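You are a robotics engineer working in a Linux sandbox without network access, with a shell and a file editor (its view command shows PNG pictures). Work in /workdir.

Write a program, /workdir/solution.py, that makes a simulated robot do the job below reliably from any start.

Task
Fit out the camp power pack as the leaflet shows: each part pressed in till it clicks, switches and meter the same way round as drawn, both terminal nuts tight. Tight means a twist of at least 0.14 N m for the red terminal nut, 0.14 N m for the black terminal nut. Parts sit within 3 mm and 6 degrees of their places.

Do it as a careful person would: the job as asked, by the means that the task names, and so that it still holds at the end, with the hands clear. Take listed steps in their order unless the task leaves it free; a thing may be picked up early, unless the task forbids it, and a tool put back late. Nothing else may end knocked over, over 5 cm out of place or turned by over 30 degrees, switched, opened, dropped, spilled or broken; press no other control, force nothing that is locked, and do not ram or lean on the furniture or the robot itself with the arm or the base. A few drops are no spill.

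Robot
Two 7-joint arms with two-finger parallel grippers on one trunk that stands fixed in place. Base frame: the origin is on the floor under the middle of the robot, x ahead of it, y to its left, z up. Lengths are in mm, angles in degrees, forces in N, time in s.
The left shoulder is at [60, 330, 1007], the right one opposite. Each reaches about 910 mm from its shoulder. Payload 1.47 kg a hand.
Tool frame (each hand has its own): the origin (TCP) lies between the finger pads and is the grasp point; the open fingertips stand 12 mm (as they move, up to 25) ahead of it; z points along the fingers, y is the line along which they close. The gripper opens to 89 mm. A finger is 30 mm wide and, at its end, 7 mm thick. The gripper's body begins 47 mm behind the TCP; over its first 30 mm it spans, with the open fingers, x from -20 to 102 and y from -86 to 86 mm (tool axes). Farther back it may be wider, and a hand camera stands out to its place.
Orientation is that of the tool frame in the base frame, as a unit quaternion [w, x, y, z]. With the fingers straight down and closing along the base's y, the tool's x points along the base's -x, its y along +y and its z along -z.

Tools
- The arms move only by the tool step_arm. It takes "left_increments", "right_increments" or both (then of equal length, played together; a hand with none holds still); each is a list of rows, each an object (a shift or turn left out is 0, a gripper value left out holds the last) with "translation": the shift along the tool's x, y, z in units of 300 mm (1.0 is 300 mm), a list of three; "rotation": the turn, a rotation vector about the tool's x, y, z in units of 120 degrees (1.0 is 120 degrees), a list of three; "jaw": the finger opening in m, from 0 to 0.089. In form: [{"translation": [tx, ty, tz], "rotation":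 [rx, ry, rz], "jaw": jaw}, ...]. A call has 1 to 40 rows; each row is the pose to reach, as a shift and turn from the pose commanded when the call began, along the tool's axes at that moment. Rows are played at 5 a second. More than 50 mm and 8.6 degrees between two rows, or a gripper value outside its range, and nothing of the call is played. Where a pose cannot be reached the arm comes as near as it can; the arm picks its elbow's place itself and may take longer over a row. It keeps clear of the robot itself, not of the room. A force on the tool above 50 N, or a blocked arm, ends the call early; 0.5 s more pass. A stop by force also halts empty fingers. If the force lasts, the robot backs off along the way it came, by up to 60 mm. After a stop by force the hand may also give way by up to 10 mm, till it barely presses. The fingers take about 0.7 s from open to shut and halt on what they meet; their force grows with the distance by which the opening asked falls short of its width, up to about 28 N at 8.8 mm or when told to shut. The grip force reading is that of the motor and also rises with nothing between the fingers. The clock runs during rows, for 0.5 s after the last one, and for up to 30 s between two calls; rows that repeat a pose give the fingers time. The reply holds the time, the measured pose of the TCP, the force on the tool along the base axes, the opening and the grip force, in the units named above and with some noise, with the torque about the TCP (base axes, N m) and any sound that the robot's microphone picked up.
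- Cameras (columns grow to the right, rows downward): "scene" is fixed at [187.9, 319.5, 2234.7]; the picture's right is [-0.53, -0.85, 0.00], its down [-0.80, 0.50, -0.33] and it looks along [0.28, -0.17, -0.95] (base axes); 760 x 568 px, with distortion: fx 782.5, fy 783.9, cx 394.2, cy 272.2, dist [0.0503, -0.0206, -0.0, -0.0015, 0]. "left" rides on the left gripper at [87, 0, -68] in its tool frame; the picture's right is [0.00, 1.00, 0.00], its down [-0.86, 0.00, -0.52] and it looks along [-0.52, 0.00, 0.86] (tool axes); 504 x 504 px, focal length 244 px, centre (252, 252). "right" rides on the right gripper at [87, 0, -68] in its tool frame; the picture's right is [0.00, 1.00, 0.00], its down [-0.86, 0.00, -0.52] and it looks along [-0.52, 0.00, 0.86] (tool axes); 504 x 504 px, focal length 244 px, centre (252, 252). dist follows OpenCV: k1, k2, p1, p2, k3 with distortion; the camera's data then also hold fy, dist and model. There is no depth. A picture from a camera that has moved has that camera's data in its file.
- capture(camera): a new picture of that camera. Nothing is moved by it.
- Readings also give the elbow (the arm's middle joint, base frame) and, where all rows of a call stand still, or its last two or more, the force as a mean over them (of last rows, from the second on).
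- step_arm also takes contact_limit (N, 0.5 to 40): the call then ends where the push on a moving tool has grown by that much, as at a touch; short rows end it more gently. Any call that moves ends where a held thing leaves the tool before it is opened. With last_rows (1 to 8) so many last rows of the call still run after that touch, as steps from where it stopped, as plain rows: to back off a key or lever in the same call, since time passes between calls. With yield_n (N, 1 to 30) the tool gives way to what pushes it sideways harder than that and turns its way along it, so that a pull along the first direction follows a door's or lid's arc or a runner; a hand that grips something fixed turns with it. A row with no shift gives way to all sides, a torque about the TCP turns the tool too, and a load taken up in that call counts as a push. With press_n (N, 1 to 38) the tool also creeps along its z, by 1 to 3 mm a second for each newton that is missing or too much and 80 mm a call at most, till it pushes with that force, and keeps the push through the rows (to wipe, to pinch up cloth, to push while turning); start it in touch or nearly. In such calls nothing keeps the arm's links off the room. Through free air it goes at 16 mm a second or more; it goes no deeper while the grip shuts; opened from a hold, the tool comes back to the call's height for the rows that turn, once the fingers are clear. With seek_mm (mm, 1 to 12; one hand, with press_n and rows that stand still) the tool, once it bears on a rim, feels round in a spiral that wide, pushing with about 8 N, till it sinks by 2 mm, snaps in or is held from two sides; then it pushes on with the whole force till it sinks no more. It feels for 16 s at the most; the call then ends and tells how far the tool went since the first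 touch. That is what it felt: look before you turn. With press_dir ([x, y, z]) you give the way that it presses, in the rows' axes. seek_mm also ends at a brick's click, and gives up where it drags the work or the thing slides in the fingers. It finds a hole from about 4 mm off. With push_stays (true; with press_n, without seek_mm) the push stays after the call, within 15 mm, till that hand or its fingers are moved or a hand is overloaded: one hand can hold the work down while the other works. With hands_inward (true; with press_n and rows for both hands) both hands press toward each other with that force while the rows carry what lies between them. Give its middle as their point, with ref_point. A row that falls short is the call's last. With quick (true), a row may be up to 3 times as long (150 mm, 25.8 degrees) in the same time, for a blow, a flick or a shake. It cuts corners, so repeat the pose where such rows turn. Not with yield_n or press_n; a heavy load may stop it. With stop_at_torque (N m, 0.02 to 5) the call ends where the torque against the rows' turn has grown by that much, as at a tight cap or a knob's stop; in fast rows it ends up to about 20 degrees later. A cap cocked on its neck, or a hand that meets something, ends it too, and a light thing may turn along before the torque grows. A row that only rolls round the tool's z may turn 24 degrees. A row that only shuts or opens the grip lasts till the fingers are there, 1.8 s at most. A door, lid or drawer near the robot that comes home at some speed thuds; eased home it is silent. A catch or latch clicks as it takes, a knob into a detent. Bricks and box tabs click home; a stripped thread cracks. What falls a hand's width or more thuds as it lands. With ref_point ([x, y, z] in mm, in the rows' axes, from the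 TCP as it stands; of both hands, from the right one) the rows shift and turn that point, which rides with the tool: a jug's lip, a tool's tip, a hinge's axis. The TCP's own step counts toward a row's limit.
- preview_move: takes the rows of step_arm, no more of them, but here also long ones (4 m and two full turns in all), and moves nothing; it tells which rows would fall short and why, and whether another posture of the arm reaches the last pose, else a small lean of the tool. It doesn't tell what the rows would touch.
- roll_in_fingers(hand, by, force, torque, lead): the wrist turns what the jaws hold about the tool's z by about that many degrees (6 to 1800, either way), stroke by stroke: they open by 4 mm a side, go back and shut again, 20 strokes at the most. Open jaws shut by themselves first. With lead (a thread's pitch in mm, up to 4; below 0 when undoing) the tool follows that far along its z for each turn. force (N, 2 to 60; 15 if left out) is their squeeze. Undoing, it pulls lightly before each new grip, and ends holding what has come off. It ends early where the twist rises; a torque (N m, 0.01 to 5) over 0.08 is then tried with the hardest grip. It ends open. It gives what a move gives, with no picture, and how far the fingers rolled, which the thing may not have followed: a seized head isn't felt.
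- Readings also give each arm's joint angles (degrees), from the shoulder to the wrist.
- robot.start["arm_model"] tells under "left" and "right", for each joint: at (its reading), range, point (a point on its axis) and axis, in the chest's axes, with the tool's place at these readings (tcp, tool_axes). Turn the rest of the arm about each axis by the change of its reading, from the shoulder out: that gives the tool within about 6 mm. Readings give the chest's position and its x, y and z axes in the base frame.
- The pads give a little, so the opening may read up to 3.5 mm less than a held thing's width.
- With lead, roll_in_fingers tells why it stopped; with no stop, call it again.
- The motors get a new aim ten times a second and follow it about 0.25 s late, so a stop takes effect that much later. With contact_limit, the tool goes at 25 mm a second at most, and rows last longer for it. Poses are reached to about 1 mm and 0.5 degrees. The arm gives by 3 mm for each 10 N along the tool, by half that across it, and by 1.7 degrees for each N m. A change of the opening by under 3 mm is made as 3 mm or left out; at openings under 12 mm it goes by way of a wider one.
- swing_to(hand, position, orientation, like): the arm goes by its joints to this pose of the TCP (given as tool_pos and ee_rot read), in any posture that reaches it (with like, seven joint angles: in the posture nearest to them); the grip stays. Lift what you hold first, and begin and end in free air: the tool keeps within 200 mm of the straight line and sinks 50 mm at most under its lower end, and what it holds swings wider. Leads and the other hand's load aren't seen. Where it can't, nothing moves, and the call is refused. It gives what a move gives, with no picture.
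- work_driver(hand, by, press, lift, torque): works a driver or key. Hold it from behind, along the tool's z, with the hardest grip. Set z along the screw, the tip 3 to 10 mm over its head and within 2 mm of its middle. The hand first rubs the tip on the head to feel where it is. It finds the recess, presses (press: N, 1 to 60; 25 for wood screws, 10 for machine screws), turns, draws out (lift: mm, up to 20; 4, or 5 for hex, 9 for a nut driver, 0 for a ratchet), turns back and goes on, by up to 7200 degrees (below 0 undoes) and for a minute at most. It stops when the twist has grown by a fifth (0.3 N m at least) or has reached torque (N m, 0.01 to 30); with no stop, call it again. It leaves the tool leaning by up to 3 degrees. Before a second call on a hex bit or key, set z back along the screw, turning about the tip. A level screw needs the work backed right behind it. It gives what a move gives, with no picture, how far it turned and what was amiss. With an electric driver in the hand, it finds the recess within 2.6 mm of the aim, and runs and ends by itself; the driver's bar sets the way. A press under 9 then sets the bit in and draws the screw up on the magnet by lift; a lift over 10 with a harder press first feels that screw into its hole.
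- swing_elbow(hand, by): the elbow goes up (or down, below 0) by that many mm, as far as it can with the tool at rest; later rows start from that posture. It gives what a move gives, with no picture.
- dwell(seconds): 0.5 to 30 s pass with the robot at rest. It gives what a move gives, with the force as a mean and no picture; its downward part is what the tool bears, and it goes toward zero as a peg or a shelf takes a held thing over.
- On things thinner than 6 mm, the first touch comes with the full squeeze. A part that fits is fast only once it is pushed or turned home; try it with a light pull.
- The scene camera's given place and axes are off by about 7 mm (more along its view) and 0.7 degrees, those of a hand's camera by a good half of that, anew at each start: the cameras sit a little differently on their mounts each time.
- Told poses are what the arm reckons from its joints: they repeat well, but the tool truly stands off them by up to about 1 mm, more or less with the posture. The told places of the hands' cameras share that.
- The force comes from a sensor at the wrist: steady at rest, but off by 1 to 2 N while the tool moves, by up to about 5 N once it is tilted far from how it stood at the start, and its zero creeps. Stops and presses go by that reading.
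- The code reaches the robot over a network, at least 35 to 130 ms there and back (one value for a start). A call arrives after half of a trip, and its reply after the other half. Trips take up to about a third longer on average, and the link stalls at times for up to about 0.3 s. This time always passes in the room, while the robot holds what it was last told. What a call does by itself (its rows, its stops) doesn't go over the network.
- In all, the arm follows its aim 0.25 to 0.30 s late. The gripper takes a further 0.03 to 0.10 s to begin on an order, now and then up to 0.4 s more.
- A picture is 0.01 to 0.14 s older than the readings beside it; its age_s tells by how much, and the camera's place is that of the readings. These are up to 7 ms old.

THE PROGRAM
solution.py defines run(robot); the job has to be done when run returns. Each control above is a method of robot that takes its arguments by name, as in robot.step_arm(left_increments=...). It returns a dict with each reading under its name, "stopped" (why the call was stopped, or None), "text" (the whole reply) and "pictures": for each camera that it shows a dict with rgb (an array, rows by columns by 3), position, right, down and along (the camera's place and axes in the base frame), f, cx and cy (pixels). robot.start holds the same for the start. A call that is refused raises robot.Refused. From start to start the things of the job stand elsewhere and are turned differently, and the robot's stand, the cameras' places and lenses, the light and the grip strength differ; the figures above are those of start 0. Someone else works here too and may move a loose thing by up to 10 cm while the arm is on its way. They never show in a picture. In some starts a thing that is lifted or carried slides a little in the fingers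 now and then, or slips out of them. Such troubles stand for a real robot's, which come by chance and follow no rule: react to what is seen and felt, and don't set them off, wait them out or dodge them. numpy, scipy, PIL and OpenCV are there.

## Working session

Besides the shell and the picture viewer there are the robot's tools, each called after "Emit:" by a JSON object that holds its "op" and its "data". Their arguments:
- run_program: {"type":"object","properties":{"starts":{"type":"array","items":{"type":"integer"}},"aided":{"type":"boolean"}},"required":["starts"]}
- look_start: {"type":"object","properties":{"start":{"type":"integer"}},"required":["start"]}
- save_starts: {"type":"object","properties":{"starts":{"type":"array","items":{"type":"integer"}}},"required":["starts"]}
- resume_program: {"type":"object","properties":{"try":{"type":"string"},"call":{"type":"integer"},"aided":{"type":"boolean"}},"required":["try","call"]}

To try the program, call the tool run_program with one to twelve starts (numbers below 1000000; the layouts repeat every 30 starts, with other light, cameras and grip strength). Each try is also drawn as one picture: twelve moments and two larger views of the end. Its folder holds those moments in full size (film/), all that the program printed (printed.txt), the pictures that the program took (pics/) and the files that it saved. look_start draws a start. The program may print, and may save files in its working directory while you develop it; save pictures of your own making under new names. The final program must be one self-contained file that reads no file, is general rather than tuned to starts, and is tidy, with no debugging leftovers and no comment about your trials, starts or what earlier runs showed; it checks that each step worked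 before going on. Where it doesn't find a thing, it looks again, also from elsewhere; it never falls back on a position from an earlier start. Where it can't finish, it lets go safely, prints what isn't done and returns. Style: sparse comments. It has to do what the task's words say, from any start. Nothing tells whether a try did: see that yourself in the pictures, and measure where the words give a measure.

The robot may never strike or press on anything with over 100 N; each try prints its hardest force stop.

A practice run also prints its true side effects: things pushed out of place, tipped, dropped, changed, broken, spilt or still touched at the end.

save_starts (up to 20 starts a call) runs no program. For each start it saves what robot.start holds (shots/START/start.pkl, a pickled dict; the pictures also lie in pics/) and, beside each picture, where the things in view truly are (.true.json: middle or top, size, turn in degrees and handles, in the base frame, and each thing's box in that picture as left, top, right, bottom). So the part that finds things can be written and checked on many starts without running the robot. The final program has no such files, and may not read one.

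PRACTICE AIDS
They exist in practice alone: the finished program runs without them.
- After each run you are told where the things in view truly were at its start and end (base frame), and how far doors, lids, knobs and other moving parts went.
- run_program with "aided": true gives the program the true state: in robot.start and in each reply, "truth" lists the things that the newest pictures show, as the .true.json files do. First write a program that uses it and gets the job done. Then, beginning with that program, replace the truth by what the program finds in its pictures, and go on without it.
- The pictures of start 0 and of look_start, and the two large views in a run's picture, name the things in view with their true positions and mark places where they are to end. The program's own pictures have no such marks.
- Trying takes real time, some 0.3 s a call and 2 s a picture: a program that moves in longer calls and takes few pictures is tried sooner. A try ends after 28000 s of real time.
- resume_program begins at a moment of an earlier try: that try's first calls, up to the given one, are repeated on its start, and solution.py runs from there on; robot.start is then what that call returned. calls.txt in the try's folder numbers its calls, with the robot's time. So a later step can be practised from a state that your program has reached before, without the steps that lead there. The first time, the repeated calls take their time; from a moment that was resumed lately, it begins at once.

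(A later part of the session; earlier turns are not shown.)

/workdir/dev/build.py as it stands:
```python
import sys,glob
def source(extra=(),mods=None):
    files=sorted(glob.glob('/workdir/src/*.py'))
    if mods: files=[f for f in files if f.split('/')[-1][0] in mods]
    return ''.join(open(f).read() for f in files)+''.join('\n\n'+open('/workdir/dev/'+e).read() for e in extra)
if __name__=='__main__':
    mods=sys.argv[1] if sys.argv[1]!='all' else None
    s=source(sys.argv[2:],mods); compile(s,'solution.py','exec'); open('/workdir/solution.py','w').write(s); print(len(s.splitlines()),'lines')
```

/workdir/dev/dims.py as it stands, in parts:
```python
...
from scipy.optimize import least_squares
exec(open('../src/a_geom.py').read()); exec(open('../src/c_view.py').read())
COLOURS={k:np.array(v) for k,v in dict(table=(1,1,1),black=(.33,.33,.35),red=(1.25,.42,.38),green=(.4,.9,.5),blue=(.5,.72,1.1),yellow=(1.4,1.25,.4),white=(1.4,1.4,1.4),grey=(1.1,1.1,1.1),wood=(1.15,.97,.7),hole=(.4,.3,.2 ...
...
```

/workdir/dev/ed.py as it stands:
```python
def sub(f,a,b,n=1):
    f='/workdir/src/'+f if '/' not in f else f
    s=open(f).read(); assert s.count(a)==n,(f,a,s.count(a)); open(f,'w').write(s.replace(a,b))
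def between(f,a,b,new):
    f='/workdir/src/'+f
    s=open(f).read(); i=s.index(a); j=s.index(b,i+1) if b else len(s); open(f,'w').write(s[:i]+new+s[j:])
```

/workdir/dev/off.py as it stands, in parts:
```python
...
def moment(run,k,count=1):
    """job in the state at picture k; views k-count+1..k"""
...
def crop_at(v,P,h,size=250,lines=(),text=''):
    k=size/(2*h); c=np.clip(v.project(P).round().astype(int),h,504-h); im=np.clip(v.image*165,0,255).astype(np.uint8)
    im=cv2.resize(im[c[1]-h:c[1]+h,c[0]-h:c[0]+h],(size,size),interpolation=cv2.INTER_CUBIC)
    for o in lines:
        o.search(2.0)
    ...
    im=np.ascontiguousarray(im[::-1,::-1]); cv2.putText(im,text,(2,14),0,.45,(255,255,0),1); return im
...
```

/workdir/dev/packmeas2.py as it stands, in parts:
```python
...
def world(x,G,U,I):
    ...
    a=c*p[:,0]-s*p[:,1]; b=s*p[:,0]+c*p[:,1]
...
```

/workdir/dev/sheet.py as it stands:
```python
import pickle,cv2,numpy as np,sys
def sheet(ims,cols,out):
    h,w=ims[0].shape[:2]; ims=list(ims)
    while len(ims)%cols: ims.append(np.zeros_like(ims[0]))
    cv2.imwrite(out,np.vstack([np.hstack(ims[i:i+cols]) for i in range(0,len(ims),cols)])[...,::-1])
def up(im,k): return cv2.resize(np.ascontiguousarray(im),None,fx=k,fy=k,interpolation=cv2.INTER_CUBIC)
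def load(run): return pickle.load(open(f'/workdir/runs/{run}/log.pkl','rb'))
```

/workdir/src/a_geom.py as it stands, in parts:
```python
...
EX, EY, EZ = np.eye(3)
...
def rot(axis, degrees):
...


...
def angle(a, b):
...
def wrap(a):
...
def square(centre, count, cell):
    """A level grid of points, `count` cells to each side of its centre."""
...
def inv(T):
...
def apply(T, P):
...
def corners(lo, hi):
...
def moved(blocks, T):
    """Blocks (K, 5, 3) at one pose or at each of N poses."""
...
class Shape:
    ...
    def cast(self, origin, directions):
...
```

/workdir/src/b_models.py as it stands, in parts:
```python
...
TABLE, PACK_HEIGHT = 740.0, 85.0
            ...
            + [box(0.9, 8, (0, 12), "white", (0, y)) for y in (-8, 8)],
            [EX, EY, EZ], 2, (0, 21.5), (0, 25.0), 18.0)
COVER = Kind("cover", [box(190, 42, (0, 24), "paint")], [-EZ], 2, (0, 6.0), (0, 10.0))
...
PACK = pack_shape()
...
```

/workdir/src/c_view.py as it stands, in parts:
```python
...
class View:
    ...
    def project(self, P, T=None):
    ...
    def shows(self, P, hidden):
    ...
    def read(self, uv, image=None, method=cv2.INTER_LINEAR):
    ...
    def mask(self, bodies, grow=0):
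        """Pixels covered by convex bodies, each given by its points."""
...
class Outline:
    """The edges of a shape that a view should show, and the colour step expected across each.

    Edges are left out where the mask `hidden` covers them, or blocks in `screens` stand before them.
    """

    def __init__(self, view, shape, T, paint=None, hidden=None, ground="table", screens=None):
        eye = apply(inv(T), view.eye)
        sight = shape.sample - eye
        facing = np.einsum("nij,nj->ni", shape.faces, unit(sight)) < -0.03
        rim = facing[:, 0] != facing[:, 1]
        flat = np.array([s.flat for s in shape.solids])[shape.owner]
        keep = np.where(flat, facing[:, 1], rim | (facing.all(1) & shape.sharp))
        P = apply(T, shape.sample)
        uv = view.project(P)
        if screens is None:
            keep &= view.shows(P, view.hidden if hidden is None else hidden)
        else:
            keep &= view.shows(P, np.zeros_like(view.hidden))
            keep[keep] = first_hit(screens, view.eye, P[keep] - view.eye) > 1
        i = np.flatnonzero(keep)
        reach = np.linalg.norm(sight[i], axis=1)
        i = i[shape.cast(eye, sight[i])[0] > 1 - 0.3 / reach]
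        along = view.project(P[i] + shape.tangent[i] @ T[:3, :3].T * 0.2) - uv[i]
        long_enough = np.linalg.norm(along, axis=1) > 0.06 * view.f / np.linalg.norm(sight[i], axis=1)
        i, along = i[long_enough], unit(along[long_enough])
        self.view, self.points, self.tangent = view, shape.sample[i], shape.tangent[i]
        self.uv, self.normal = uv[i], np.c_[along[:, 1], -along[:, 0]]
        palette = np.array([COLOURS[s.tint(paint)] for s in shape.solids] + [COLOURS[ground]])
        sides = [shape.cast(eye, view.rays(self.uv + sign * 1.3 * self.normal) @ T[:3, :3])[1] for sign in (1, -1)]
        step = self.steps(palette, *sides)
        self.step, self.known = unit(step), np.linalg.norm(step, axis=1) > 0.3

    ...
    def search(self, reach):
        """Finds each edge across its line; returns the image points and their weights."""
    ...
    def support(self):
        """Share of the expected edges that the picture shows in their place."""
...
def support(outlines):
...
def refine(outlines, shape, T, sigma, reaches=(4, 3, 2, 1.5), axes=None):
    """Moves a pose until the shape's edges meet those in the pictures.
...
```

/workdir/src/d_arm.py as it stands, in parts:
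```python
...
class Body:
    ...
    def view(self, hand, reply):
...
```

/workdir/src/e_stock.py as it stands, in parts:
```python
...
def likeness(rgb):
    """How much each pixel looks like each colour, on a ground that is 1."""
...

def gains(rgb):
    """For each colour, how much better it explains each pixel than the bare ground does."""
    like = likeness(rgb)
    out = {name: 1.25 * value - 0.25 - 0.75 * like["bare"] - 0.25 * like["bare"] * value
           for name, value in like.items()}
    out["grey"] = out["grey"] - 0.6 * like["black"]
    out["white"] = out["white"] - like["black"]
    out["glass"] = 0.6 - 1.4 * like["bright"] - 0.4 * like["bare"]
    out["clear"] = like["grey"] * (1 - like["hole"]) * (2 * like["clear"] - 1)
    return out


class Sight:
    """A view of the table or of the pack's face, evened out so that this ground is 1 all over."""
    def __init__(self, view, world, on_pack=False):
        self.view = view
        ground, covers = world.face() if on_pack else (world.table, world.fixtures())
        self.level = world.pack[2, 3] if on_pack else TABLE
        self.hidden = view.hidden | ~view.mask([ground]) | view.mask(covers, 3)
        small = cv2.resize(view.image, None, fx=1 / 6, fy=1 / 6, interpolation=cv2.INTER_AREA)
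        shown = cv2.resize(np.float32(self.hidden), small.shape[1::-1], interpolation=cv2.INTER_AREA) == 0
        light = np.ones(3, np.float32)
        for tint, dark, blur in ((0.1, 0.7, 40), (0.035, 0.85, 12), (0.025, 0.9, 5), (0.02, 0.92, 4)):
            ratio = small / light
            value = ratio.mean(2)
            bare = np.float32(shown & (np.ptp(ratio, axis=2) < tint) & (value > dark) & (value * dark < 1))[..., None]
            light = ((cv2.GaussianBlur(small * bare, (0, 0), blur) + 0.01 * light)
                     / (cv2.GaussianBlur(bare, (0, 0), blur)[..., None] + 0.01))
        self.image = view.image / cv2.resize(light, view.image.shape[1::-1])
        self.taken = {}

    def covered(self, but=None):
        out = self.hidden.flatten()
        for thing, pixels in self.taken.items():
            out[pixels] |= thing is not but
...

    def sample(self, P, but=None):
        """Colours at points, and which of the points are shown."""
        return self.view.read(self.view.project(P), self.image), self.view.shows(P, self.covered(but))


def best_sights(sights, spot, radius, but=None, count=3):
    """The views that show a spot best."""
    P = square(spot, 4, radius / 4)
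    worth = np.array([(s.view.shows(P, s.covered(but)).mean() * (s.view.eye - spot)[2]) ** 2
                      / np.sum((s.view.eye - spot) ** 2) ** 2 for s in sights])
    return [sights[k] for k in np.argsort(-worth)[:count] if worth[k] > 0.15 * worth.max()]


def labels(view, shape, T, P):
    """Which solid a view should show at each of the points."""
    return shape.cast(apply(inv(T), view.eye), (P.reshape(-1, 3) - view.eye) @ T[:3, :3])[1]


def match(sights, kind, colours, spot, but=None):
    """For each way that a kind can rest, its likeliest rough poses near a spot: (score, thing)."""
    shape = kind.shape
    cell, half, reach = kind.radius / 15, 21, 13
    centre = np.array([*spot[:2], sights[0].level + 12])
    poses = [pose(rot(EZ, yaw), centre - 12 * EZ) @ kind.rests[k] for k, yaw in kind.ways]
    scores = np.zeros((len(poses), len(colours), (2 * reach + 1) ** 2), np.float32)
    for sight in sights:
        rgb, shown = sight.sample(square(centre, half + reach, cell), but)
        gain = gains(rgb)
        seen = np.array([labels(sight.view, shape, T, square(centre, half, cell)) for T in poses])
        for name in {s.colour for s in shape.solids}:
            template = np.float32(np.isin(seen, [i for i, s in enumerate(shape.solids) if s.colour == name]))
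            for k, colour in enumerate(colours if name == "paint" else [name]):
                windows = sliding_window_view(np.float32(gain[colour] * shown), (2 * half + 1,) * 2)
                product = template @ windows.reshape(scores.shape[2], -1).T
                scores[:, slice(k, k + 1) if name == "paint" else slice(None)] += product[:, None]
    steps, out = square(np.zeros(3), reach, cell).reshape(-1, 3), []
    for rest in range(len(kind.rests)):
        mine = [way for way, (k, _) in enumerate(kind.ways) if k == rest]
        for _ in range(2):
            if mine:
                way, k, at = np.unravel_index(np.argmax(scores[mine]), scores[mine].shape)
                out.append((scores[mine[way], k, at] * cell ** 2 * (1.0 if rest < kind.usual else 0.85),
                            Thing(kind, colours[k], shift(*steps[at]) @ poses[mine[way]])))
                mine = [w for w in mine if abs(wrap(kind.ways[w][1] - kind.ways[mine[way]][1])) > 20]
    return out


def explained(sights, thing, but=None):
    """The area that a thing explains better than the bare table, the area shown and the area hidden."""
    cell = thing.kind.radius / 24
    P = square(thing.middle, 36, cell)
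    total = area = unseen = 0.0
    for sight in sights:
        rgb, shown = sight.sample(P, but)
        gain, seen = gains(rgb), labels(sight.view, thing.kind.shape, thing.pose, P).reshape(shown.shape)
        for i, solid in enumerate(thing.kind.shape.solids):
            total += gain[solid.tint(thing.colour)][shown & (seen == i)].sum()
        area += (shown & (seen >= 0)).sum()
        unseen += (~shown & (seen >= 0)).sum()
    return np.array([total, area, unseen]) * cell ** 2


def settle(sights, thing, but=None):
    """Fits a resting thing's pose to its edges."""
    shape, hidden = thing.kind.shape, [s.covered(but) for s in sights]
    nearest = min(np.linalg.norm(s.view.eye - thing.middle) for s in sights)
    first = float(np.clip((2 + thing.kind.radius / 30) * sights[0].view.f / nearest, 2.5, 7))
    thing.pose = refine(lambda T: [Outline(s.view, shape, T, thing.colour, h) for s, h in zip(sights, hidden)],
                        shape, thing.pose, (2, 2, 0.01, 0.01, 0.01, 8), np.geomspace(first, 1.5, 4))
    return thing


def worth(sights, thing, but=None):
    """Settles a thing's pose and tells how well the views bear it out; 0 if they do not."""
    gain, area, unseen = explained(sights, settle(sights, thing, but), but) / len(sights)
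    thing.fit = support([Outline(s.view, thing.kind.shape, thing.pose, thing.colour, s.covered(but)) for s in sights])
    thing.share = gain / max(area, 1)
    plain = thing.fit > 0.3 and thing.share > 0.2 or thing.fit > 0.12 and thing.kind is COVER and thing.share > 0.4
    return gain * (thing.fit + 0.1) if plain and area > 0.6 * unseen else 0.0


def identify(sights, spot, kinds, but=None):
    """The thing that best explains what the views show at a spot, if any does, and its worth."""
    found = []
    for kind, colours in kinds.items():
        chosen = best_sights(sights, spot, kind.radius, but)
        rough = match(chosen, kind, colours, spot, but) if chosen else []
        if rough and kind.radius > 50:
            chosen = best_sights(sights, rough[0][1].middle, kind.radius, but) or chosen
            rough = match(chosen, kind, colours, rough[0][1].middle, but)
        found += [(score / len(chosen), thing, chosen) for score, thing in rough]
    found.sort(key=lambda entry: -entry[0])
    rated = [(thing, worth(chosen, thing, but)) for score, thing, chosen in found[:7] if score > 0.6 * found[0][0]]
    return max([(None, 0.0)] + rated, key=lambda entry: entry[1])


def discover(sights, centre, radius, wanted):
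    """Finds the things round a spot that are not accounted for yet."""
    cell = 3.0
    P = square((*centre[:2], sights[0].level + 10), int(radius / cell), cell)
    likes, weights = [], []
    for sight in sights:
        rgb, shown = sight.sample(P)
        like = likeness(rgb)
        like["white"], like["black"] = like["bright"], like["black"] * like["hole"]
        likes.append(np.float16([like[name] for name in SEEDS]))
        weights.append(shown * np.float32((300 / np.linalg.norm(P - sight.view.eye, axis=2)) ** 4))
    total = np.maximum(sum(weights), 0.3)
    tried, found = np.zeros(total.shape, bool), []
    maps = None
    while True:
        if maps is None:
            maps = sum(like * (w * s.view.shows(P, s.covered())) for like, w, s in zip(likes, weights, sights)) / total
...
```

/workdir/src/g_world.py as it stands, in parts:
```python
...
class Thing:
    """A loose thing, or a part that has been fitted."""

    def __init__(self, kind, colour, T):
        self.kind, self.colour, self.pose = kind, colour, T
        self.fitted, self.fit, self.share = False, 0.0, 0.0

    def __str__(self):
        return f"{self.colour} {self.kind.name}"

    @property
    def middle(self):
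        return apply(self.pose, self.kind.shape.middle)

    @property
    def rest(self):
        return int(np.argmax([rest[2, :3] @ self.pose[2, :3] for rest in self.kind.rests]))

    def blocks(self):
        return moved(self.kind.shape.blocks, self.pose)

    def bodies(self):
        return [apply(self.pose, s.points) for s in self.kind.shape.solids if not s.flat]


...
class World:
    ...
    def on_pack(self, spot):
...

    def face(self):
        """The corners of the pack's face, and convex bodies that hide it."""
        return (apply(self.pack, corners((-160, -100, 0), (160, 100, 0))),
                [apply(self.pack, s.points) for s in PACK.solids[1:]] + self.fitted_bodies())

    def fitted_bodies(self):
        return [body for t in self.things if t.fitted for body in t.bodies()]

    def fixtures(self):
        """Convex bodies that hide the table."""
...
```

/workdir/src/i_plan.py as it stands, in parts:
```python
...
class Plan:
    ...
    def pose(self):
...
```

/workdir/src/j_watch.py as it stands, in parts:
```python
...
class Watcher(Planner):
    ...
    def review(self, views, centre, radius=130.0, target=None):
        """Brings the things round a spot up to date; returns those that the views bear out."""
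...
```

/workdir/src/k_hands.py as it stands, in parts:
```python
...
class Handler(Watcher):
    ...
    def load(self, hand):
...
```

```bash
cd /workdir/dev; export OMP_NUM_THREADS=1 OPENBLAS_NUM_THREADS=1; cat > mk_drops.py <<'EOF'
from off import *
import re
cases=[]
for run in sorted(glob.glob('/workdir/runs/029_*')):
    run=run.split('/')[-1]; lines=open(f'/workdir/runs/{run}/trace.txt').read().splitlines()
    for i,l in enumerate(lines):
        g=re.match(r"GATHER \[\('(\w+) ([\w ]+)', array\((\[.*?\])",l)
        if not g: continue
        j=next((j for j in range(i,min(i+40,len(lines))) if lines[j].startswith('LOOK_AT')),None)
        if j is None or not any(x.startswith('FIND_PACK') for x in lines[i:j]): continue
        pics=[int(re.search(r'#(\d+)',x).group(1)) for x in lines[j:j+14] if 'picture #' in x][:2]
        cases.append((run,g.group(1),g.group(2),eval(g.group(3)),pics))
pickle.dump(cases,open('drops.pkl','wb'))
ims=[]
for run,colour,name,spot,pics in cases:
    m,vs=moment(run,pics[-1],len(pics))
    key={'lighter outlet':'lighter','USB outlet':'usb','volt meter':'meter','relay':'relay'}.get(name,colour+' '+{'fuse':'blade','switch':'switch'}.get(name,'zzz'))
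    tr=[t for t in m.now['truth'] if key in t['name'] and m.world.on_pack(np.array(t['centre'])) and not any(np.linalg.norm(f.middle[:2]-t['centre'][:2])<5 for f in m.world.things if f.fitted)]
    print(len(ims),run,colour,name,pics,[(apply(inv(m.world.pack),np.array(t['centre'])).round(),t['tilt']) for t in tr])
    P=np.array(tr[0]['centre']) if tr else np.array([*spot[:2],830])
    h=45 if tr else 130
    ims.append(np.hstack([crop_at(v,P,h,190,text=str(len(ims))) for v in (vs*2)[:2]]))
ims+=[ims[0]*0]*(-len(ims)%4)
rows=[np.hstack(ims[i:i+4]) for i in range(0,len(ims),4)]
cv2.imwrite('/tmp/o.png',np.vstack(rows[:6])[...,::-1]); cv2.imwrite('/tmp/o2.png',np.vstack(rows[6:])[...,::-1])
EOF
python mk_drops.py
```

```text
0 029_start30 black lighter outlet [31, 32] [(array([-126.,   58.,   27.]), 0)]
1 029_start30 green switch [52, 53] [(array([-41.,   6.,   2.]), 1)]
2 029_start30 red switch [87, 88] [(array([18.,  5., 11.]), 79)]
3 029_start30 red key [146, 147] []
4 029_start31 red nut [23, 24] []
5 029_start31 blue switch [50, 51] [(array([-129.,    6.,    3.]), 2)]
6 029_start31 yellow switch [87, 88] [(array([ 34., -10.,  15.]), 180)]
7 029_start31 clear cover [149, 150] []
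8 029_start32 black nut [26, 27] []
9 029_start32 grey relay [164, 165] [(array([ 60., -28.,  14.]), 90)]
10 029_start32 orange fuse [221, 222] [(array([-37., -61.,   3.]), 2)]
11 029_start33 black nut [26, 27] []
12 029_start33 black lighter outlet [58, 59] []
13 029_start33 black lighter outlet [65, 66] []
14 029_start33 blue fuse [174, 175] [(array([ 67., -33.,   5.]), 90)]
15 029_start33 clear cover [188, 189] []
16 029_start33 clear cover [194, 195] []
17 029_start33 clear cover [200, 201] []
18 029_start33 clear cover [211, 212] []
19 029_start35 blue USB outlet [33, 34] [(array([-30.,  68.,  -1.]), 0)]
20 029_start35 white volt meter [44, 45] [(array([20., 68., -1.]), 0)]
21 029_start35 yellow switch [94, 95] [(array([-78., -26.,  18.]), 166)]
22 029_start35 yellow switch [129, 130] []
23 029_start35 blue fuse [187, 188] []
24 029_start36 yellow switch [46, 47] [(array([-95.,  14.,  11.]), 79)]
25 029_start36 grey relay [124, 125] [(array([120., -82.,  14.]), 90)]
26 029_start36 yellow fuse [157, 158] []
27 029_start36 blue fuse [185, 186] [(array([ 25., -62.,   4.]), 3)]
28 029_start36 red key [222, 223] []
29 029_start51 white volt meter [35, 36] [(array([21., 67., -1.]), 0)]
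30 029_start51 blue switch [53, 54] [(array([-129.,    5.,    4.]), 2)]
31 029_start51 grey relay [110, 111] [(array([123.,   4.,  14.]), 90)]
32 029_start51 yellow fuse [161, 162] [(array([-36., -63.,  -1.]), 10)]
33 029_start53 black lighter outlet [37, 38] [(array([-80.,  72.,  10.]), 36)]
34 029_start53 blue switch [54, 55] [(array([-98.,  31.,  12.]), 79)]
35 029_start53 grey relay [120, 121] [(array([ 23., -27.,  18.]), 86)]
36 029_start54 red nut [23, 24] []
37 029_start54 yellow switch [50, 51] [(array([-84.,   5.,   4.]), 2)]
38 029_start54 yellow fuse [104, 105] []
39 029_start55 blue USB outlet [33, 34] [(array([32., 61., 15.]), 0)]
40 029_start55 yellow fuse [78, 79] [(array([-100.,  -62.,    3.]), 2)]
41 029_start55 red fuse [131, 132] [(array([ -7., -62.,   2.]), 1)]
42 029_start55 clear cover [142, 143] []
43 029_start55 red key [177, 178] []
```

View /tmp/o.png

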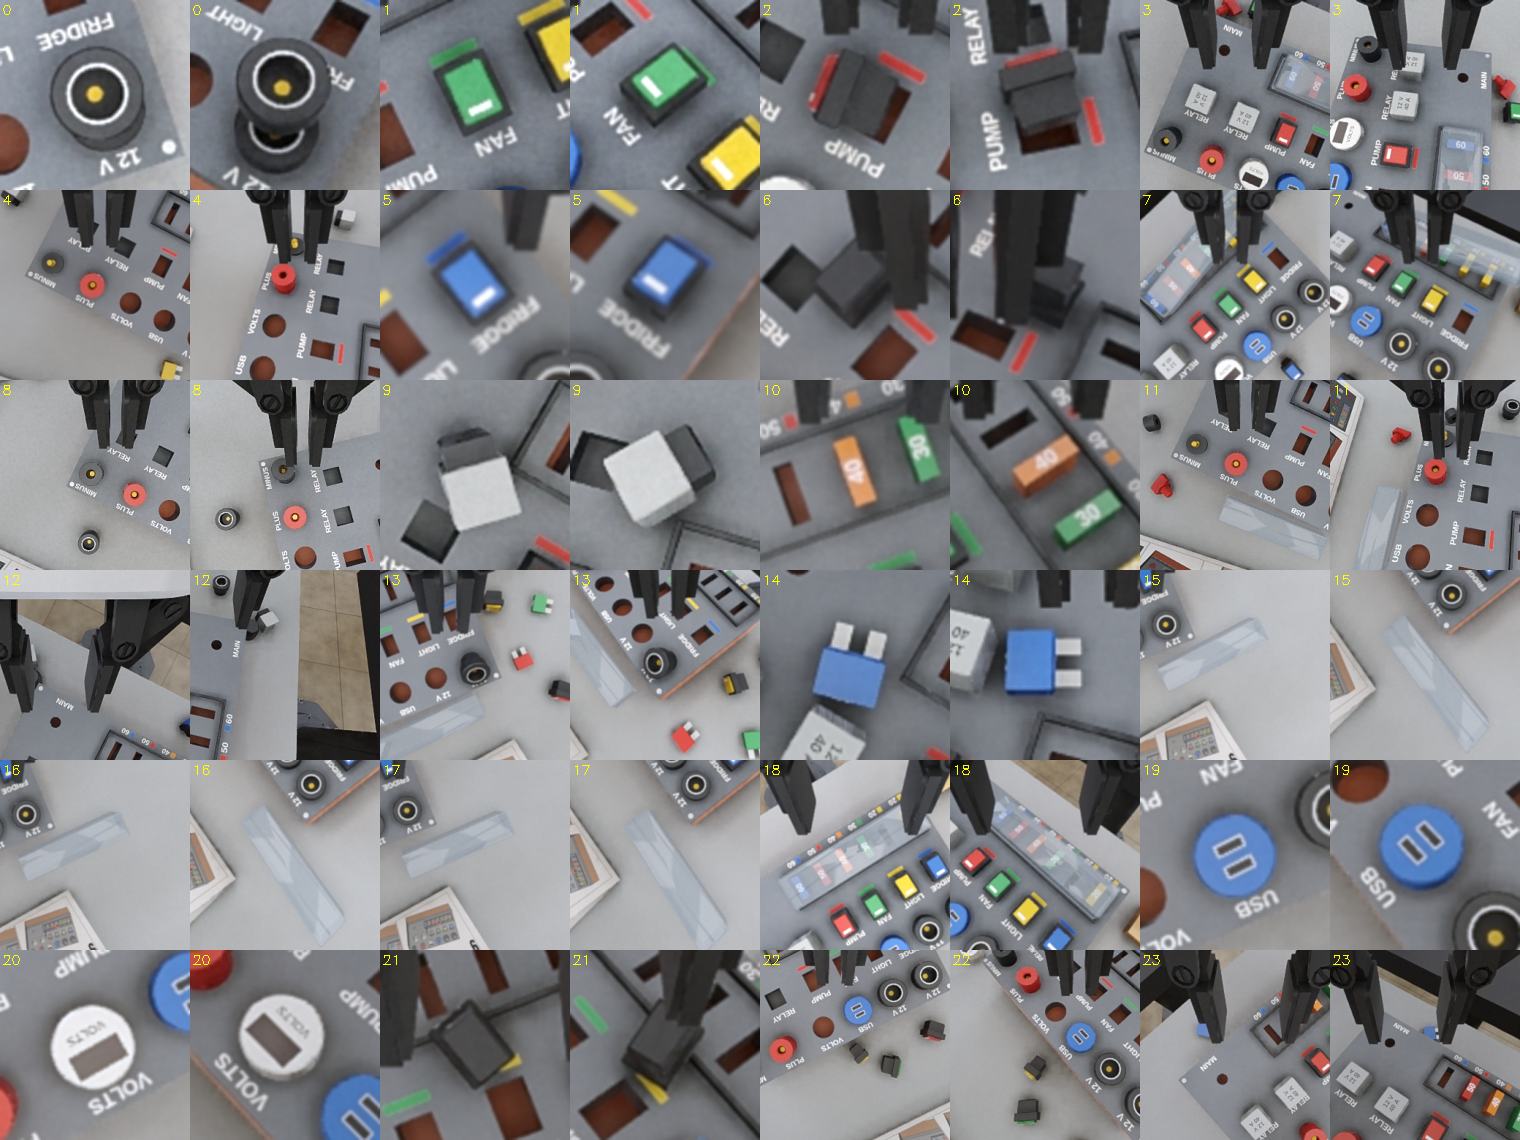

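View /tmp/o2.png

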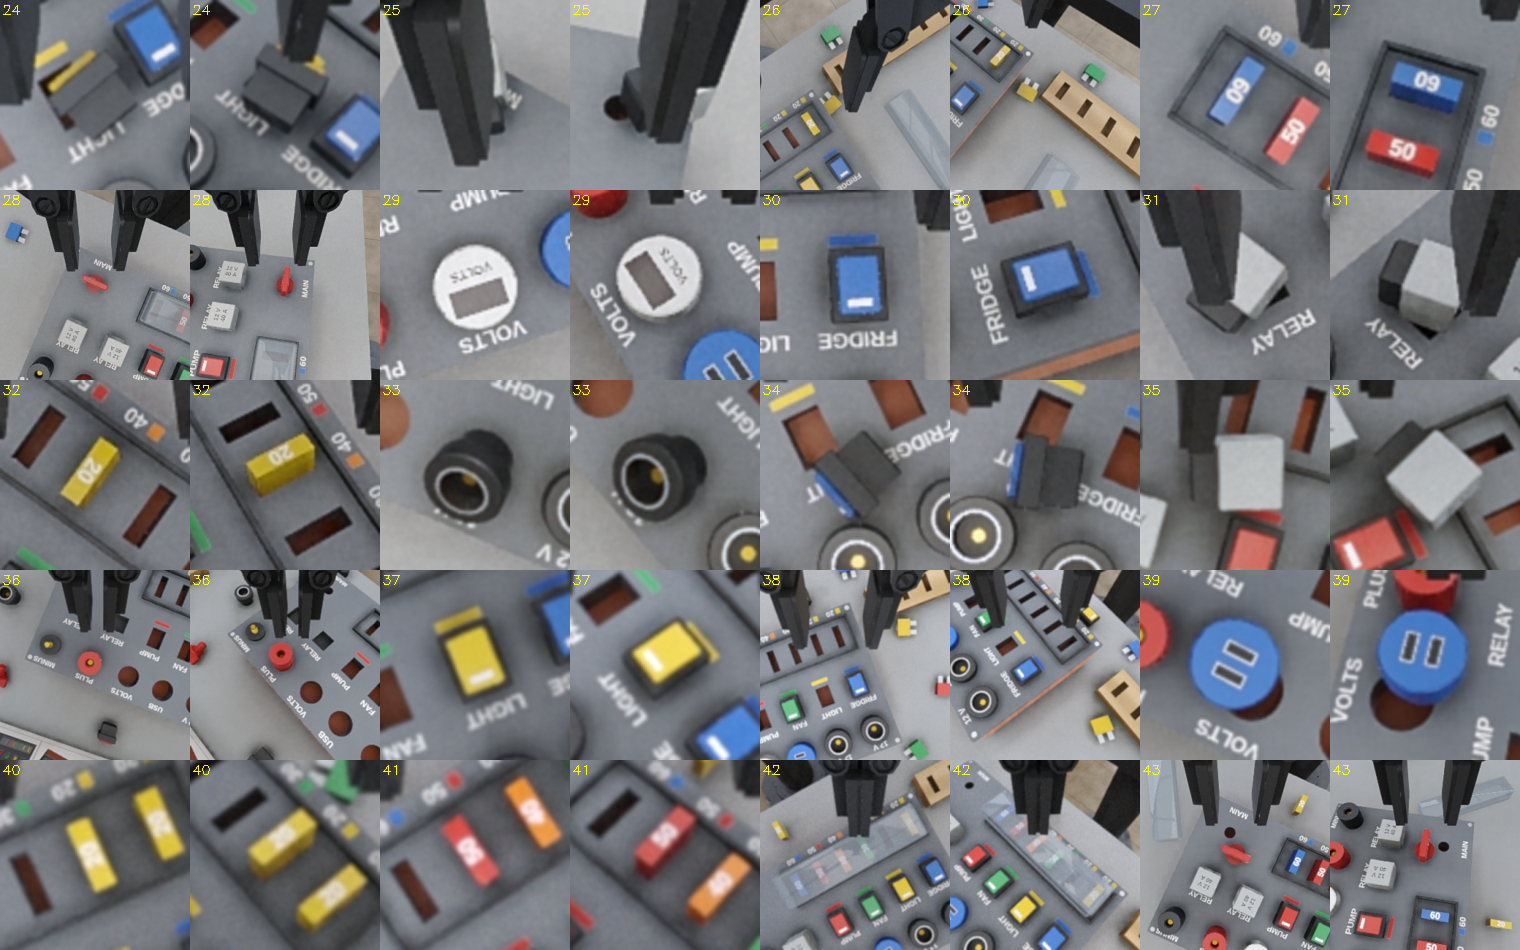

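```bash
cd /workdir/dev; export OMP_NUM_THREADS=1 OPENBLAS_NUM_THREADS=1; cat > t_cov2.py <<'EOF'
from off import *
cases=pickle.load(open('drops.pkl','rb')); rows=[]
for i in (7,18):
    run,colour,name,spot,pics=cases[i]; m,vs=moment(run,pics[-1],len(pics))
    for v in vs[:2 if i==7 else 1]:
        s=Sight(v,m.world,True); P=apply(m.world.pack,square((0,0,25),95,2.0))[:, :]
        P=apply(m.world.pack,np.stack(np.meshgrid(np.arange(-190,190,.8),np.arange(130,-130,-.8),25.),-1)[:,:,0])
        rgb=v.read(v.project(P)); ev,shown=s.sample(P); like=likeness(ev)
        a=np.clip(rgb*190,0,255); b=np.clip(ev*150,0,255); b[~shown]*=(.6,.6,1)
        c=np.dstack([like['clear'],like['bright'],like['clear']])*255
        rows.append(np.hstack([a,b,c]).astype(np.uint8))
cv2.imwrite('/tmp/o.png',np.vstack(rows)[...,::-1])
EOF
python t_cov2.py
```

```text
(no output)
```

View /tmp/o.png

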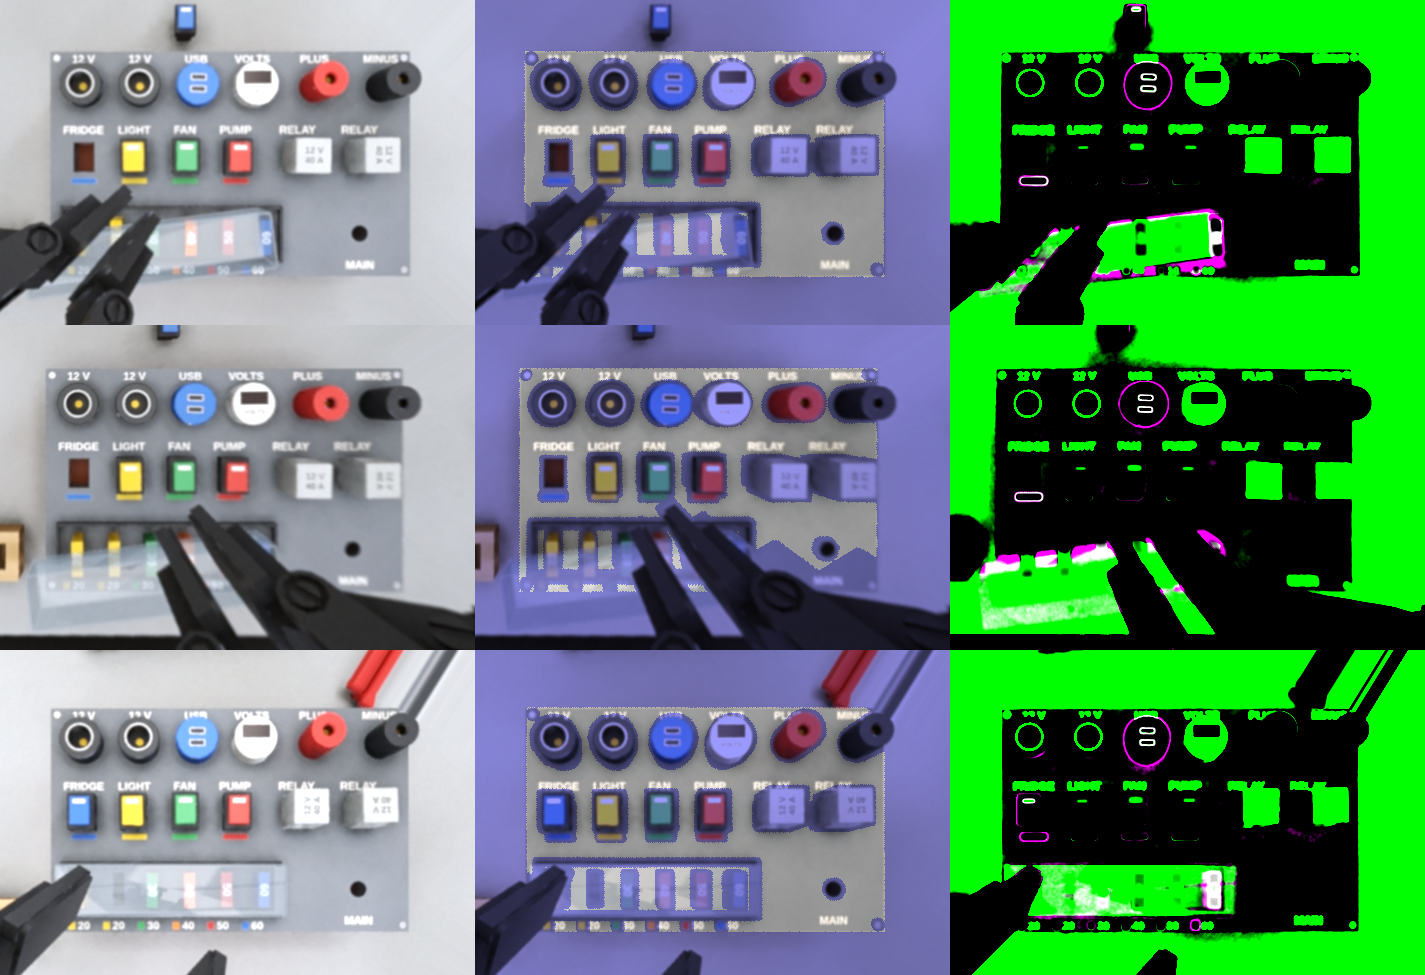

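```bash
cd /workdir/dev; sed -n '/^class Shape/,/^def block_corners/p' ../src/a_geom.py | head -90; grep -n "pose\[2, 2\]\|rest\[2, 2\]" ../src/*.py | cut -c1-150
```

```text
class Shape:
    """Solids with sample points along their edges."""

    def __init__(self, solids, spacing=1.6):
        self.solids = solids
        self.points = np.vstack([s.points for s in solids])
        self.lo, self.hi = self.points.min(0), self.points.max(0)
        self.middle = (self.lo + self.hi) / 2
        self.blocks = np.concatenate([s.blocks() for s in solids if not s.flat])
        self.edges = np.vstack([s.edges for s in solids])
        owner = np.concatenate([np.full(len(s.edges), i) for i, s in enumerate(solids)])
        a, b = self.edges[:, 0:3], self.edges[:, 3:6]
        length = np.linalg.norm(b - a, axis=1)
        counts = np.where(length < 2.0, length > 1.9, np.maximum(1, length // spacing)).astype(int)
        counts[(length < 2.0) & (np.abs(b - a)[:, 2] < 1e-6) & (np.arange(len(a)) % 2 == 0)] = 1
        self.edge = np.repeat(np.arange(len(a)), counts)
        t = np.concatenate([(np.arange(c) + 1) / (c + 1) for c in counts])
        self.sample = a[self.edge] + (b - a)[self.edge] * t[:, None]
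        self.tangent = unit(b - a)[self.edge]
        self.faces = self.edges[self.edge, 6:12].reshape(-1, 2, 3)
        self.sharp = self.edges[self.edge, 12] > 0
        self.owner = owner[self.edge]

    def cast(self, origin, directions):
        t = np.array([s.entry(origin, directions) for s in self.solids])
        first = t.min(0)
        return first, np.where(np.isfinite(first), t.argmin(0), -1)
../src/b_models.py:36:                     for yaw in np.arange(0, 360 / (turns or 360) if abs(rest[2, 2]) > 0.99 else 360,
../src/i_plan.py:142:        if thing.pose[2, 2] > 0.9:
../src/i_plan.py:176:            if plan.cost + plan.grasp.cost + 1.5 * (thing.pose[2, 2] < 0.9) < best.cost:
../src/i_plan.py:219:        starts, upright = self.any_picks(thing, stay), thing.pose[2, 2] > 0.9
../src/m_job.py:35:                if np.linalg.norm(t.middle[:2] - place) < 20 and (t.pose[2, 2] > 0.9 or t.fit < 0.5):
../src/m_job.py:52:        if self.held[hand].rest[2, 2] < 0.9:
```

```bash
cd /workdir/dev; cat > e1.py <<'EOF'
from ed import *
# upright, fuse rest
sub('b_models.py','[EX, EY, EZ], 2, (0, 21.5)','[EX, EY, EZ, -EZ], 2, (0, 21.5)')
sub('g_world.py','''    def blocks(self):
        return moved(self.kind.shape.blocks, self.pose)

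    def bodies''','''    @property
    def upright(self):
        return self.kind.rests[self.rest][2, 2] > 0.9

    def blocks(self):
        return moved(self.kind.shape.blocks, self.pose)

    def bodies''')
sub('i_plan.py','if thing.pose[2, 2] > 0.9:','if thing.upright:')
sub('i_plan.py','1.5 * (thing.pose[2, 2] < 0.9)','1.5 * (not thing.upright)')
sub('i_plan.py','stay), thing.pose[2, 2] > 0.9','stay), thing.upright')
# outline floor
sub('c_view.py','''    Edges are left out where the mask `hidden` covers them, or blocks in `screens` stand before them.
''','''    Edges are left out where the mask `hidden` covers them, where blocks in `screens` stand
    before them, and below the height `floor`.
''')
sub('c_view.py','ground="table", screens=None):','ground="table", screens=None, floor=0.0):')
sub('c_view.py','''        uv = view.project(P)
        if screens is None:''','''        uv = view.project(P)
        keep &= P[:, 2] > floor
        if screens is None:''')
sub('g_world.py','''    def face(self):
        """The corners of the pack's face, and convex bodies that hide it."""
        return (apply(self.pack, corners((-160, -100, 0), (160, 100, 0))),
                [apply(self.pack, s.points) for s in PACK.solids[1:]] + self.fitted_bodies())
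''','''    def face(self):
        """The corners of the pack's face, convex bodies that hide it, and its holes."""
        holes = [s for s in PACK.solids[1:] if s.flat and s.colour in ("hole", "black")]
        return (apply(self.pack, corners((-160, -100, 0), (160, 100, 0))),
                [apply(self.pack, s.points) for s in PACK.solids[1:] if s not in holes] + self.fitted_bodies(),
                [apply(self.pack, s.points) for s in holes])
''')
sub('e_stock.py','''        self.view = view
        ground, covers = world.face() if on_pack else (world.table, world.fixtures())
        self.level = world.pack[2, 3] if on_pack else TABLE
        self.hidden = view.hidden | ~view.mask([ground]) | view.mask(covers, 3)
''','''        self.view, self.on_pack = view, on_pack
        ground, covers, holes = world.face() if on_pack else (world.table, world.fixtures(), [])
        self.level = world.pack[2, 3] if on_pack else TABLE
        self.hidden = view.hidden | ~view.mask([ground]) | view.mask(covers, 3)
''')
sub('e_stock.py','''        self.taken = {}

    def covered(self, but=None):
        out = self.hidden.flatten()
''','''        self.hidden |= view.mask(holes, 3) & (self.image[..., 1:].max(2) < 1.08) & (self.image[..., 0] < 1.3)
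        self.taken = {}

    def covered(self, but=None, hidden=None):
        out = (self.hidden if hidden is None else hidden).flatten()
''')
sub('e_stock.py','''    def sample(self, P, but=None):
        """Colours at points, and which of the points are shown."""
        return self.view.read(self.view.project(P), self.image), self.view.shows(P, self.covered(but))
''','''    def sample(self, P, but=None):
        """How much points look like each colour, and which of them are shown."""
        like = likeness(self.view.read(self.view.project(P), self.image))
        if self.on_pack:
            like["clear"] = like["bright"]
        return like, self.view.shows(P, self.covered(but))

    def labels(self, shape, T, P):
        """Which solid should be seen at each of the points."""
        rays = P.reshape(-1, 3) - self.view.eye
        reach, solid = shape.cast(apply(inv(T), self.view.eye), rays @ T[:3, :3])
        return np.where(self.view.eye[2] + reach * rays[:, 2] > self.level - 0.5, solid, -1)

    def outliner(self, thing, but=None):
        """A function that gives a thing's outline at a pose."""
        hidden = self.covered(but, self.view.hidden if self.on_pack else None)
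        ground = "face" if self.on_pack else "table"
        return lambda T: Outline(self.view, thing.kind.shape, T, thing.colour, hidden, ground, floor=self.level - 0.5)
''')
sub('e_stock.py','''def gains(rgb):
    """For each colour, how much better it explains each pixel than the bare ground does."""
    like = likeness(rgb)
''','''def gains(like):
    """For each colour, how much better it explains each pixel than the bare ground does."""
''')
between('e_stock.py','def labels(view','def match(','')
sub('e_stock.py','''    poses = [pose(rot(EZ, yaw), centre - 12 * EZ) @ kind.rests[k] for k, yaw in kind.ways]
''','''    ways = [((k, lift), yaw) for k, yaw in kind.ways
            for lift in ({0, -kind.sink, 14} if sights[0].on_pack and kind.rests[k][2, 2] > 0.9 else {0})]
    poses = [pose(rot(EZ, yaw), centre + (lift - 12) * EZ) @ kind.rests[k] for (k, lift), yaw in ways]
''')
sub('e_stock.py','''        rgb, shown = sight.sample(square(centre, half + reach, cell), but)
        gain = gains(rgb)
        seen = np.array([labels(sight.view, shape, T, square(centre, half, cell)) for T in poses])
''','''        like, shown = sight.sample(square(centre, half + reach, cell), but)
        gain = gains(like)
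        seen = np.array([sight.labels(shape, T, square(centre, half, cell)) for T in poses])
''')
sub('e_stock.py','''    for rest in range(len(kind.rests)):
        mine = [way for way, (k, _) in enumerate(kind.ways) if k == rest]
''','''    for lie in sorted({lie for lie, _ in ways}):
        mine = [way for way in range(len(ways)) if ways[way][0] == lie]
''')
sub('e_stock.py','(1.0 if rest < kind.usual else 0.85)','(1.0 if lie[0] < kind.usual else 0.85)')
sub('e_stock.py','abs(wrap(kind.ways[w][1] - kind.ways[mine[way]][1]))','abs(wrap(ways[w][1] - ways[mine[way]][1]))')
sub('e_stock.py','''        rgb, shown = sight.sample(P, but)
        gain, seen = gains(rgb), labels(sight.view, thing.kind.shape, thing.pose, P).reshape(shown.shape)
''','''        like, shown = sight.sample(P, but)
        gain, seen = gains(like), sight.labels(thing.kind.shape, thing.pose, P).reshape(shown.shape)
''')
between('e_stock.py','def settle(','def identify(','''def settle(sights, thing, but=None):
    """Fits a thing's pose to its edges; on the pack it may lie aslant."""
    shape, outliners = thing.kind.shape, [s.outliner(thing, but) for s in sights]

    def outlines(T):
        return [outliner(T) for outliner in outliners]

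    nearest = min(np.linalg.norm(s.view.eye - thing.middle) for s in sights)
    first = float(np.clip((2 + thing.kind.radius / 30) * sights[0].view.f / nearest, 2.5, 7))
    thing.pose = refine(outlines, shape, thing.pose, (2, 2, 0.01, 0.01, 0.01, 8), np.geomspace(first, 1.5, 4))
    thing.fit = support(outlines(thing.pose))
    if sights[0].on_pack:
        aslant = refine(outlines, shape, thing.pose, (2, 2, 3, 8, 8, 8), np.geomspace(1.5 * first, 1.5, 7))
        fit = support(outlines(aslant))
        if fit > thing.fit + 0.07:
            thing.pose, thing.fit = aslant, fit
    return thing


def worth(sights, thing, but=None):
    """Settles a thing's pose and tells how well the views bear it out; 0 if they do not."""
    gain, area, unseen = explained(sights, settle(sights, thing, but), but) / len(sights)
    thing.share = gain / max(area, 1)
    plain = thing.fit > 0.3 and thing.share > 0.2 or thing.fit > 0.12 and thing.kind is COVER and thing.share > 0.4
    return gain * (thing.fit + 0.1) if plain and area > (0.2 if sights[0].on_pack else 0.6) * unseen else 0.0


''')
sub('e_stock.py','''        rgb, shown = sight.sample(P)
        like = likeness(rgb)
''','''        like, shown = sight.sample(P)
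''')
EOF
PYTHONPATH=. python e1.py; export OMP_NUM_THREADS=1 OPENBLAS_NUM_THREADS=1; cat > t_drops.py <<'EOF'
from off import *
cases=pickle.load(open(sys.argv[1],'rb')); ims=[]
sel=[int(a) for a in sys.argv[2].split(',')] if len(sys.argv)>2 else range(len(cases))
for i in sel:
    run,colour,name,spot,pics=cases[i]; m,vs=moment(run,pics[-1],len(pics)); w=m.world
    key={'lighter outlet':'lighter','USB outlet':'usb','volt meter':'meter','relay':'relay'}.get(name,colour+' '+{'fuse':'blade','switch':'switch'}.get(name,'zzz'))
    tr=[t for t in m.now['truth'] if key in t['name'] and w.on_pack(np.array(t['centre'])) and not any(np.linalg.norm(f.middle[:2]-t['centre'][:2])<5 for f in w.things if f.fitted)]
    c=apply(w.pack,np.clip(apply(inv(w.pack),np.array(spot)),(-110,-50,0),(110,50,0))); t0=time.time()
    before=set(w.things); m.review(vs,c,200); new=[t for t in w.things if t not in before]
    txt=[f"{t} fit {t.fit:.2f} sh {t.share:.2f} tilt {angle(t.pose[:3,2],EZ):.0f} at {apply(inv(w.pack),t.middle).round()}" for t in new]
    print(i,name,[(apply(inv(w.pack),np.array(t['centre'])).round(),t['tilt']) for t in tr],'->',txt,f'{time.time()-t0:.1f}s')
    for t in new:
        ims.append(np.hstack([crop_at(v,t.middle,int(np.clip(1.8*t.kind.radius*v.f/np.linalg.norm(t.middle-v.eye),20,200)),190,[Outline(v,t.kind.shape,t.pose,t.colour,ground='face',floor=w.pack[2,3])],str(i)) for v in (vs*2)[:2]]))
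ims+=[ims[0]*0]*(-len(ims)%4)
cv2.imwrite('/tmp/o.png',np.vstack([np.hstack(ims[i:i+4]) for i in range(0,len(ims),4)])[...,::-1])
EOF
python t_drops.py drops.pkl | sed 's/array//g' | cut -c1-220
```

```text
0 lighter outlet [(([-126.,   58.,   27.]), 0)] -> ['black lighter outlet fit 0.37 sh 0.50 tilt 14 at [-122.   52.   16.]'] 0.4s
1 switch [(([-41.,   6.,   2.]), 1)] -> ['green switch fit 0.85 sh 0.92 tilt 2 at [-40.   5.   4.]'] 0.6s
2 switch [(([18.,  5., 11.]), 79)] -> ['red switch fit 0.56 sh 0.91 tilt 83 at [19.  6. 10.]'] 0.7s
3 key [] -> [] 0.1s
4 nut [] -> [] 0.4s
5 switch [(([-129.,    6.,    3.]), 2)] -> ['blue switch fit 0.84 sh 0.88 tilt 2 at [-129.    6.    5.]'] 0.6s
6 switch [(([ 34., -10.,  15.]), 180)] -> ['yellow switch fit 0.67 sh 0.98 tilt 178 at [ 34. -11.  15.]'] 0.7s
7 cover [] -> ['clear cover fit 0.74 sh 0.74 tilt 7 at [-60. -68.   7.]'] 12.1s
8 nut [] -> [] 0.1s
9 relay [(([ 60., -28.,  14.]), 90)] -> ['grey relay fit 0.78 sh 0.86 tilt 90 at [ 60. -28.  14.]'] 0.4s
10 fuse [(([-37., -61.,   3.]), 2)] -> ['orange fuse fit 0.80 sh 0.82 tilt 3 at [-37. -62.   4.]'] 7.4s
11 nut [] -> [] 0.1s
12 lighter outlet [] -> [] 0.1s
13 lighter outlet [] -> ['black lighter outlet fit 0.37 sh 0.47 tilt 7 at [-131.   75.    9.]'] 0.6s
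14 fuse [(([ 67., -33.,   5.]), 90)] -> ['blue fuse fit 0.67 sh 0.99 tilt 90 at [ 68. -33.   4.]'] 3.8s
15 cover [] -> [] 8.0s
16 cover [] -> [] 8.6s
17 cover [] -> [] 11.0s
18 cover [] -> ['clear cover fit 0.77 sh 0.82 tilt 1 at [-52. -62.  14.]'] 13.0s
19 USB outlet [(([-30.,  68.,  -1.]), 0)] -> ['blue USB outlet fit 0.65 sh 0.91 tilt 1 at [-30.  68.   1.]'] 0.7s
20 volt meter [(([20., 68., -1.]), 0)] -> ['white volt meter fit 0.75 sh 0.97 tilt 1 at [20. 68.  0.]'] 17.6s
21 switch [(([-78., -26.,  18.]), 166)] -> ['yellow switch fit 0.32 sh 0.78 tilt 77 at [-77. -26.   7.]'] 0.7s
22 switch [] -> [] 0.1s
23 fuse [] -> ['blue fuse fit 0.39 sh 0.46 tilt 77 at [ 3. 17.  5.]'] 3.9s
24 switch [(([-95.,  14.,  11.]), 79)] -> ['yellow switch fit 0.63 sh 0.59 tilt 80 at [-93.  14.  12.]'] 2.2s
25 relay [(([120., -82.,  14.]), 90)] -> [] 0.1s
26 fuse [] -> [] 4.6s
27 fuse [(([ 25., -62.,   4.]), 3)] -> ['blue fuse fit 0.51 sh 0.59 tilt 0 at [ 26. -62.  -1.]'] 4.0s
28 key [] -> ['red key fit 0.70 sh 1.00 tilt 0 at [115. -62.   3.]'] 0.6s
29 volt meter [(([21., 67., -1.]), 0)] -> ['white volt meter fit 0.71 sh 0.97 tilt 2 at [20. 68. -1.]'] 16.4s
30 switch [(([-129.,    5.,    4.]), 2)] -> ['blue switch fit 0.79 sh 0.92 tilt 2 at [-130.    5.    5.]'] 0.5s
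31 relay [(([123.,   4.,  14.]), 90)] -> ['grey relay fit 0.74 sh 0.91 tilt 90 at [123.   5.  14.]'] 0.4s
32 fuse [(([-36., -63.,  -1.]), 10)] -> ['yellow fuse fit 0.84 sh 0.95 tilt 0 at [-33. -63.  -1.]'] 6.7s
33 lighter outlet [(([-80.,  72.,  10.]), 36)] -> ['black lighter outlet fit 0.42 sh 0.59 tilt 180 at [-79.  75.  15.]'] 0.6s
34 switch [(([-98.,  31.,  12.]), 79)] -> ['blue switch fit 0.56 sh 0.96 tilt 88 at [-100.   31.   13.]'] 0.7s
35 relay [(([ 23., -27.,  18.]), 86)] -> ['grey relay fit 0.75 sh 0.90 tilt 87 at [ 23. -28.  17.]'] 0.4s
36 nut [] -> [] 0.1s
37 switch [(([-84.,   5.,   4.]), 2)] -> ['yellow switch fit 0.85 sh 0.82 tilt 3 at [-85.   5.   5.]'] 0.6s
38 fuse [] -> [] 10.9s
39 USB outlet [(([32., 61., 15.]), 0)] -> ['blue USB outlet fit 0.57 sh 0.86 tilt 3 at [32. 60. 18.]'] 0.8s
40 fuse [(([-100.,  -62.,    3.]), 2)] -> ['yellow fuse fit 0.73 sh 0.87 tilt 2 at [-99. -63.   6.]'] 7.5s
41 fuse [(([ -7., -62.,   2.]), 1)] -> ['red fuse fit 0.33 sh 0.45 tilt 89 at [-132.   20.    1.]'] 7.9s
42 cover [] -> ['clear cover fit 0.68 sh 0.77 tilt 1 at [-46. -62.  14.]'] 8.7s
43 key [] -> ['red key fit 0.71 sh 1.00 tilt 0 at [ 97. -39.  20.]'] 0.6s
```

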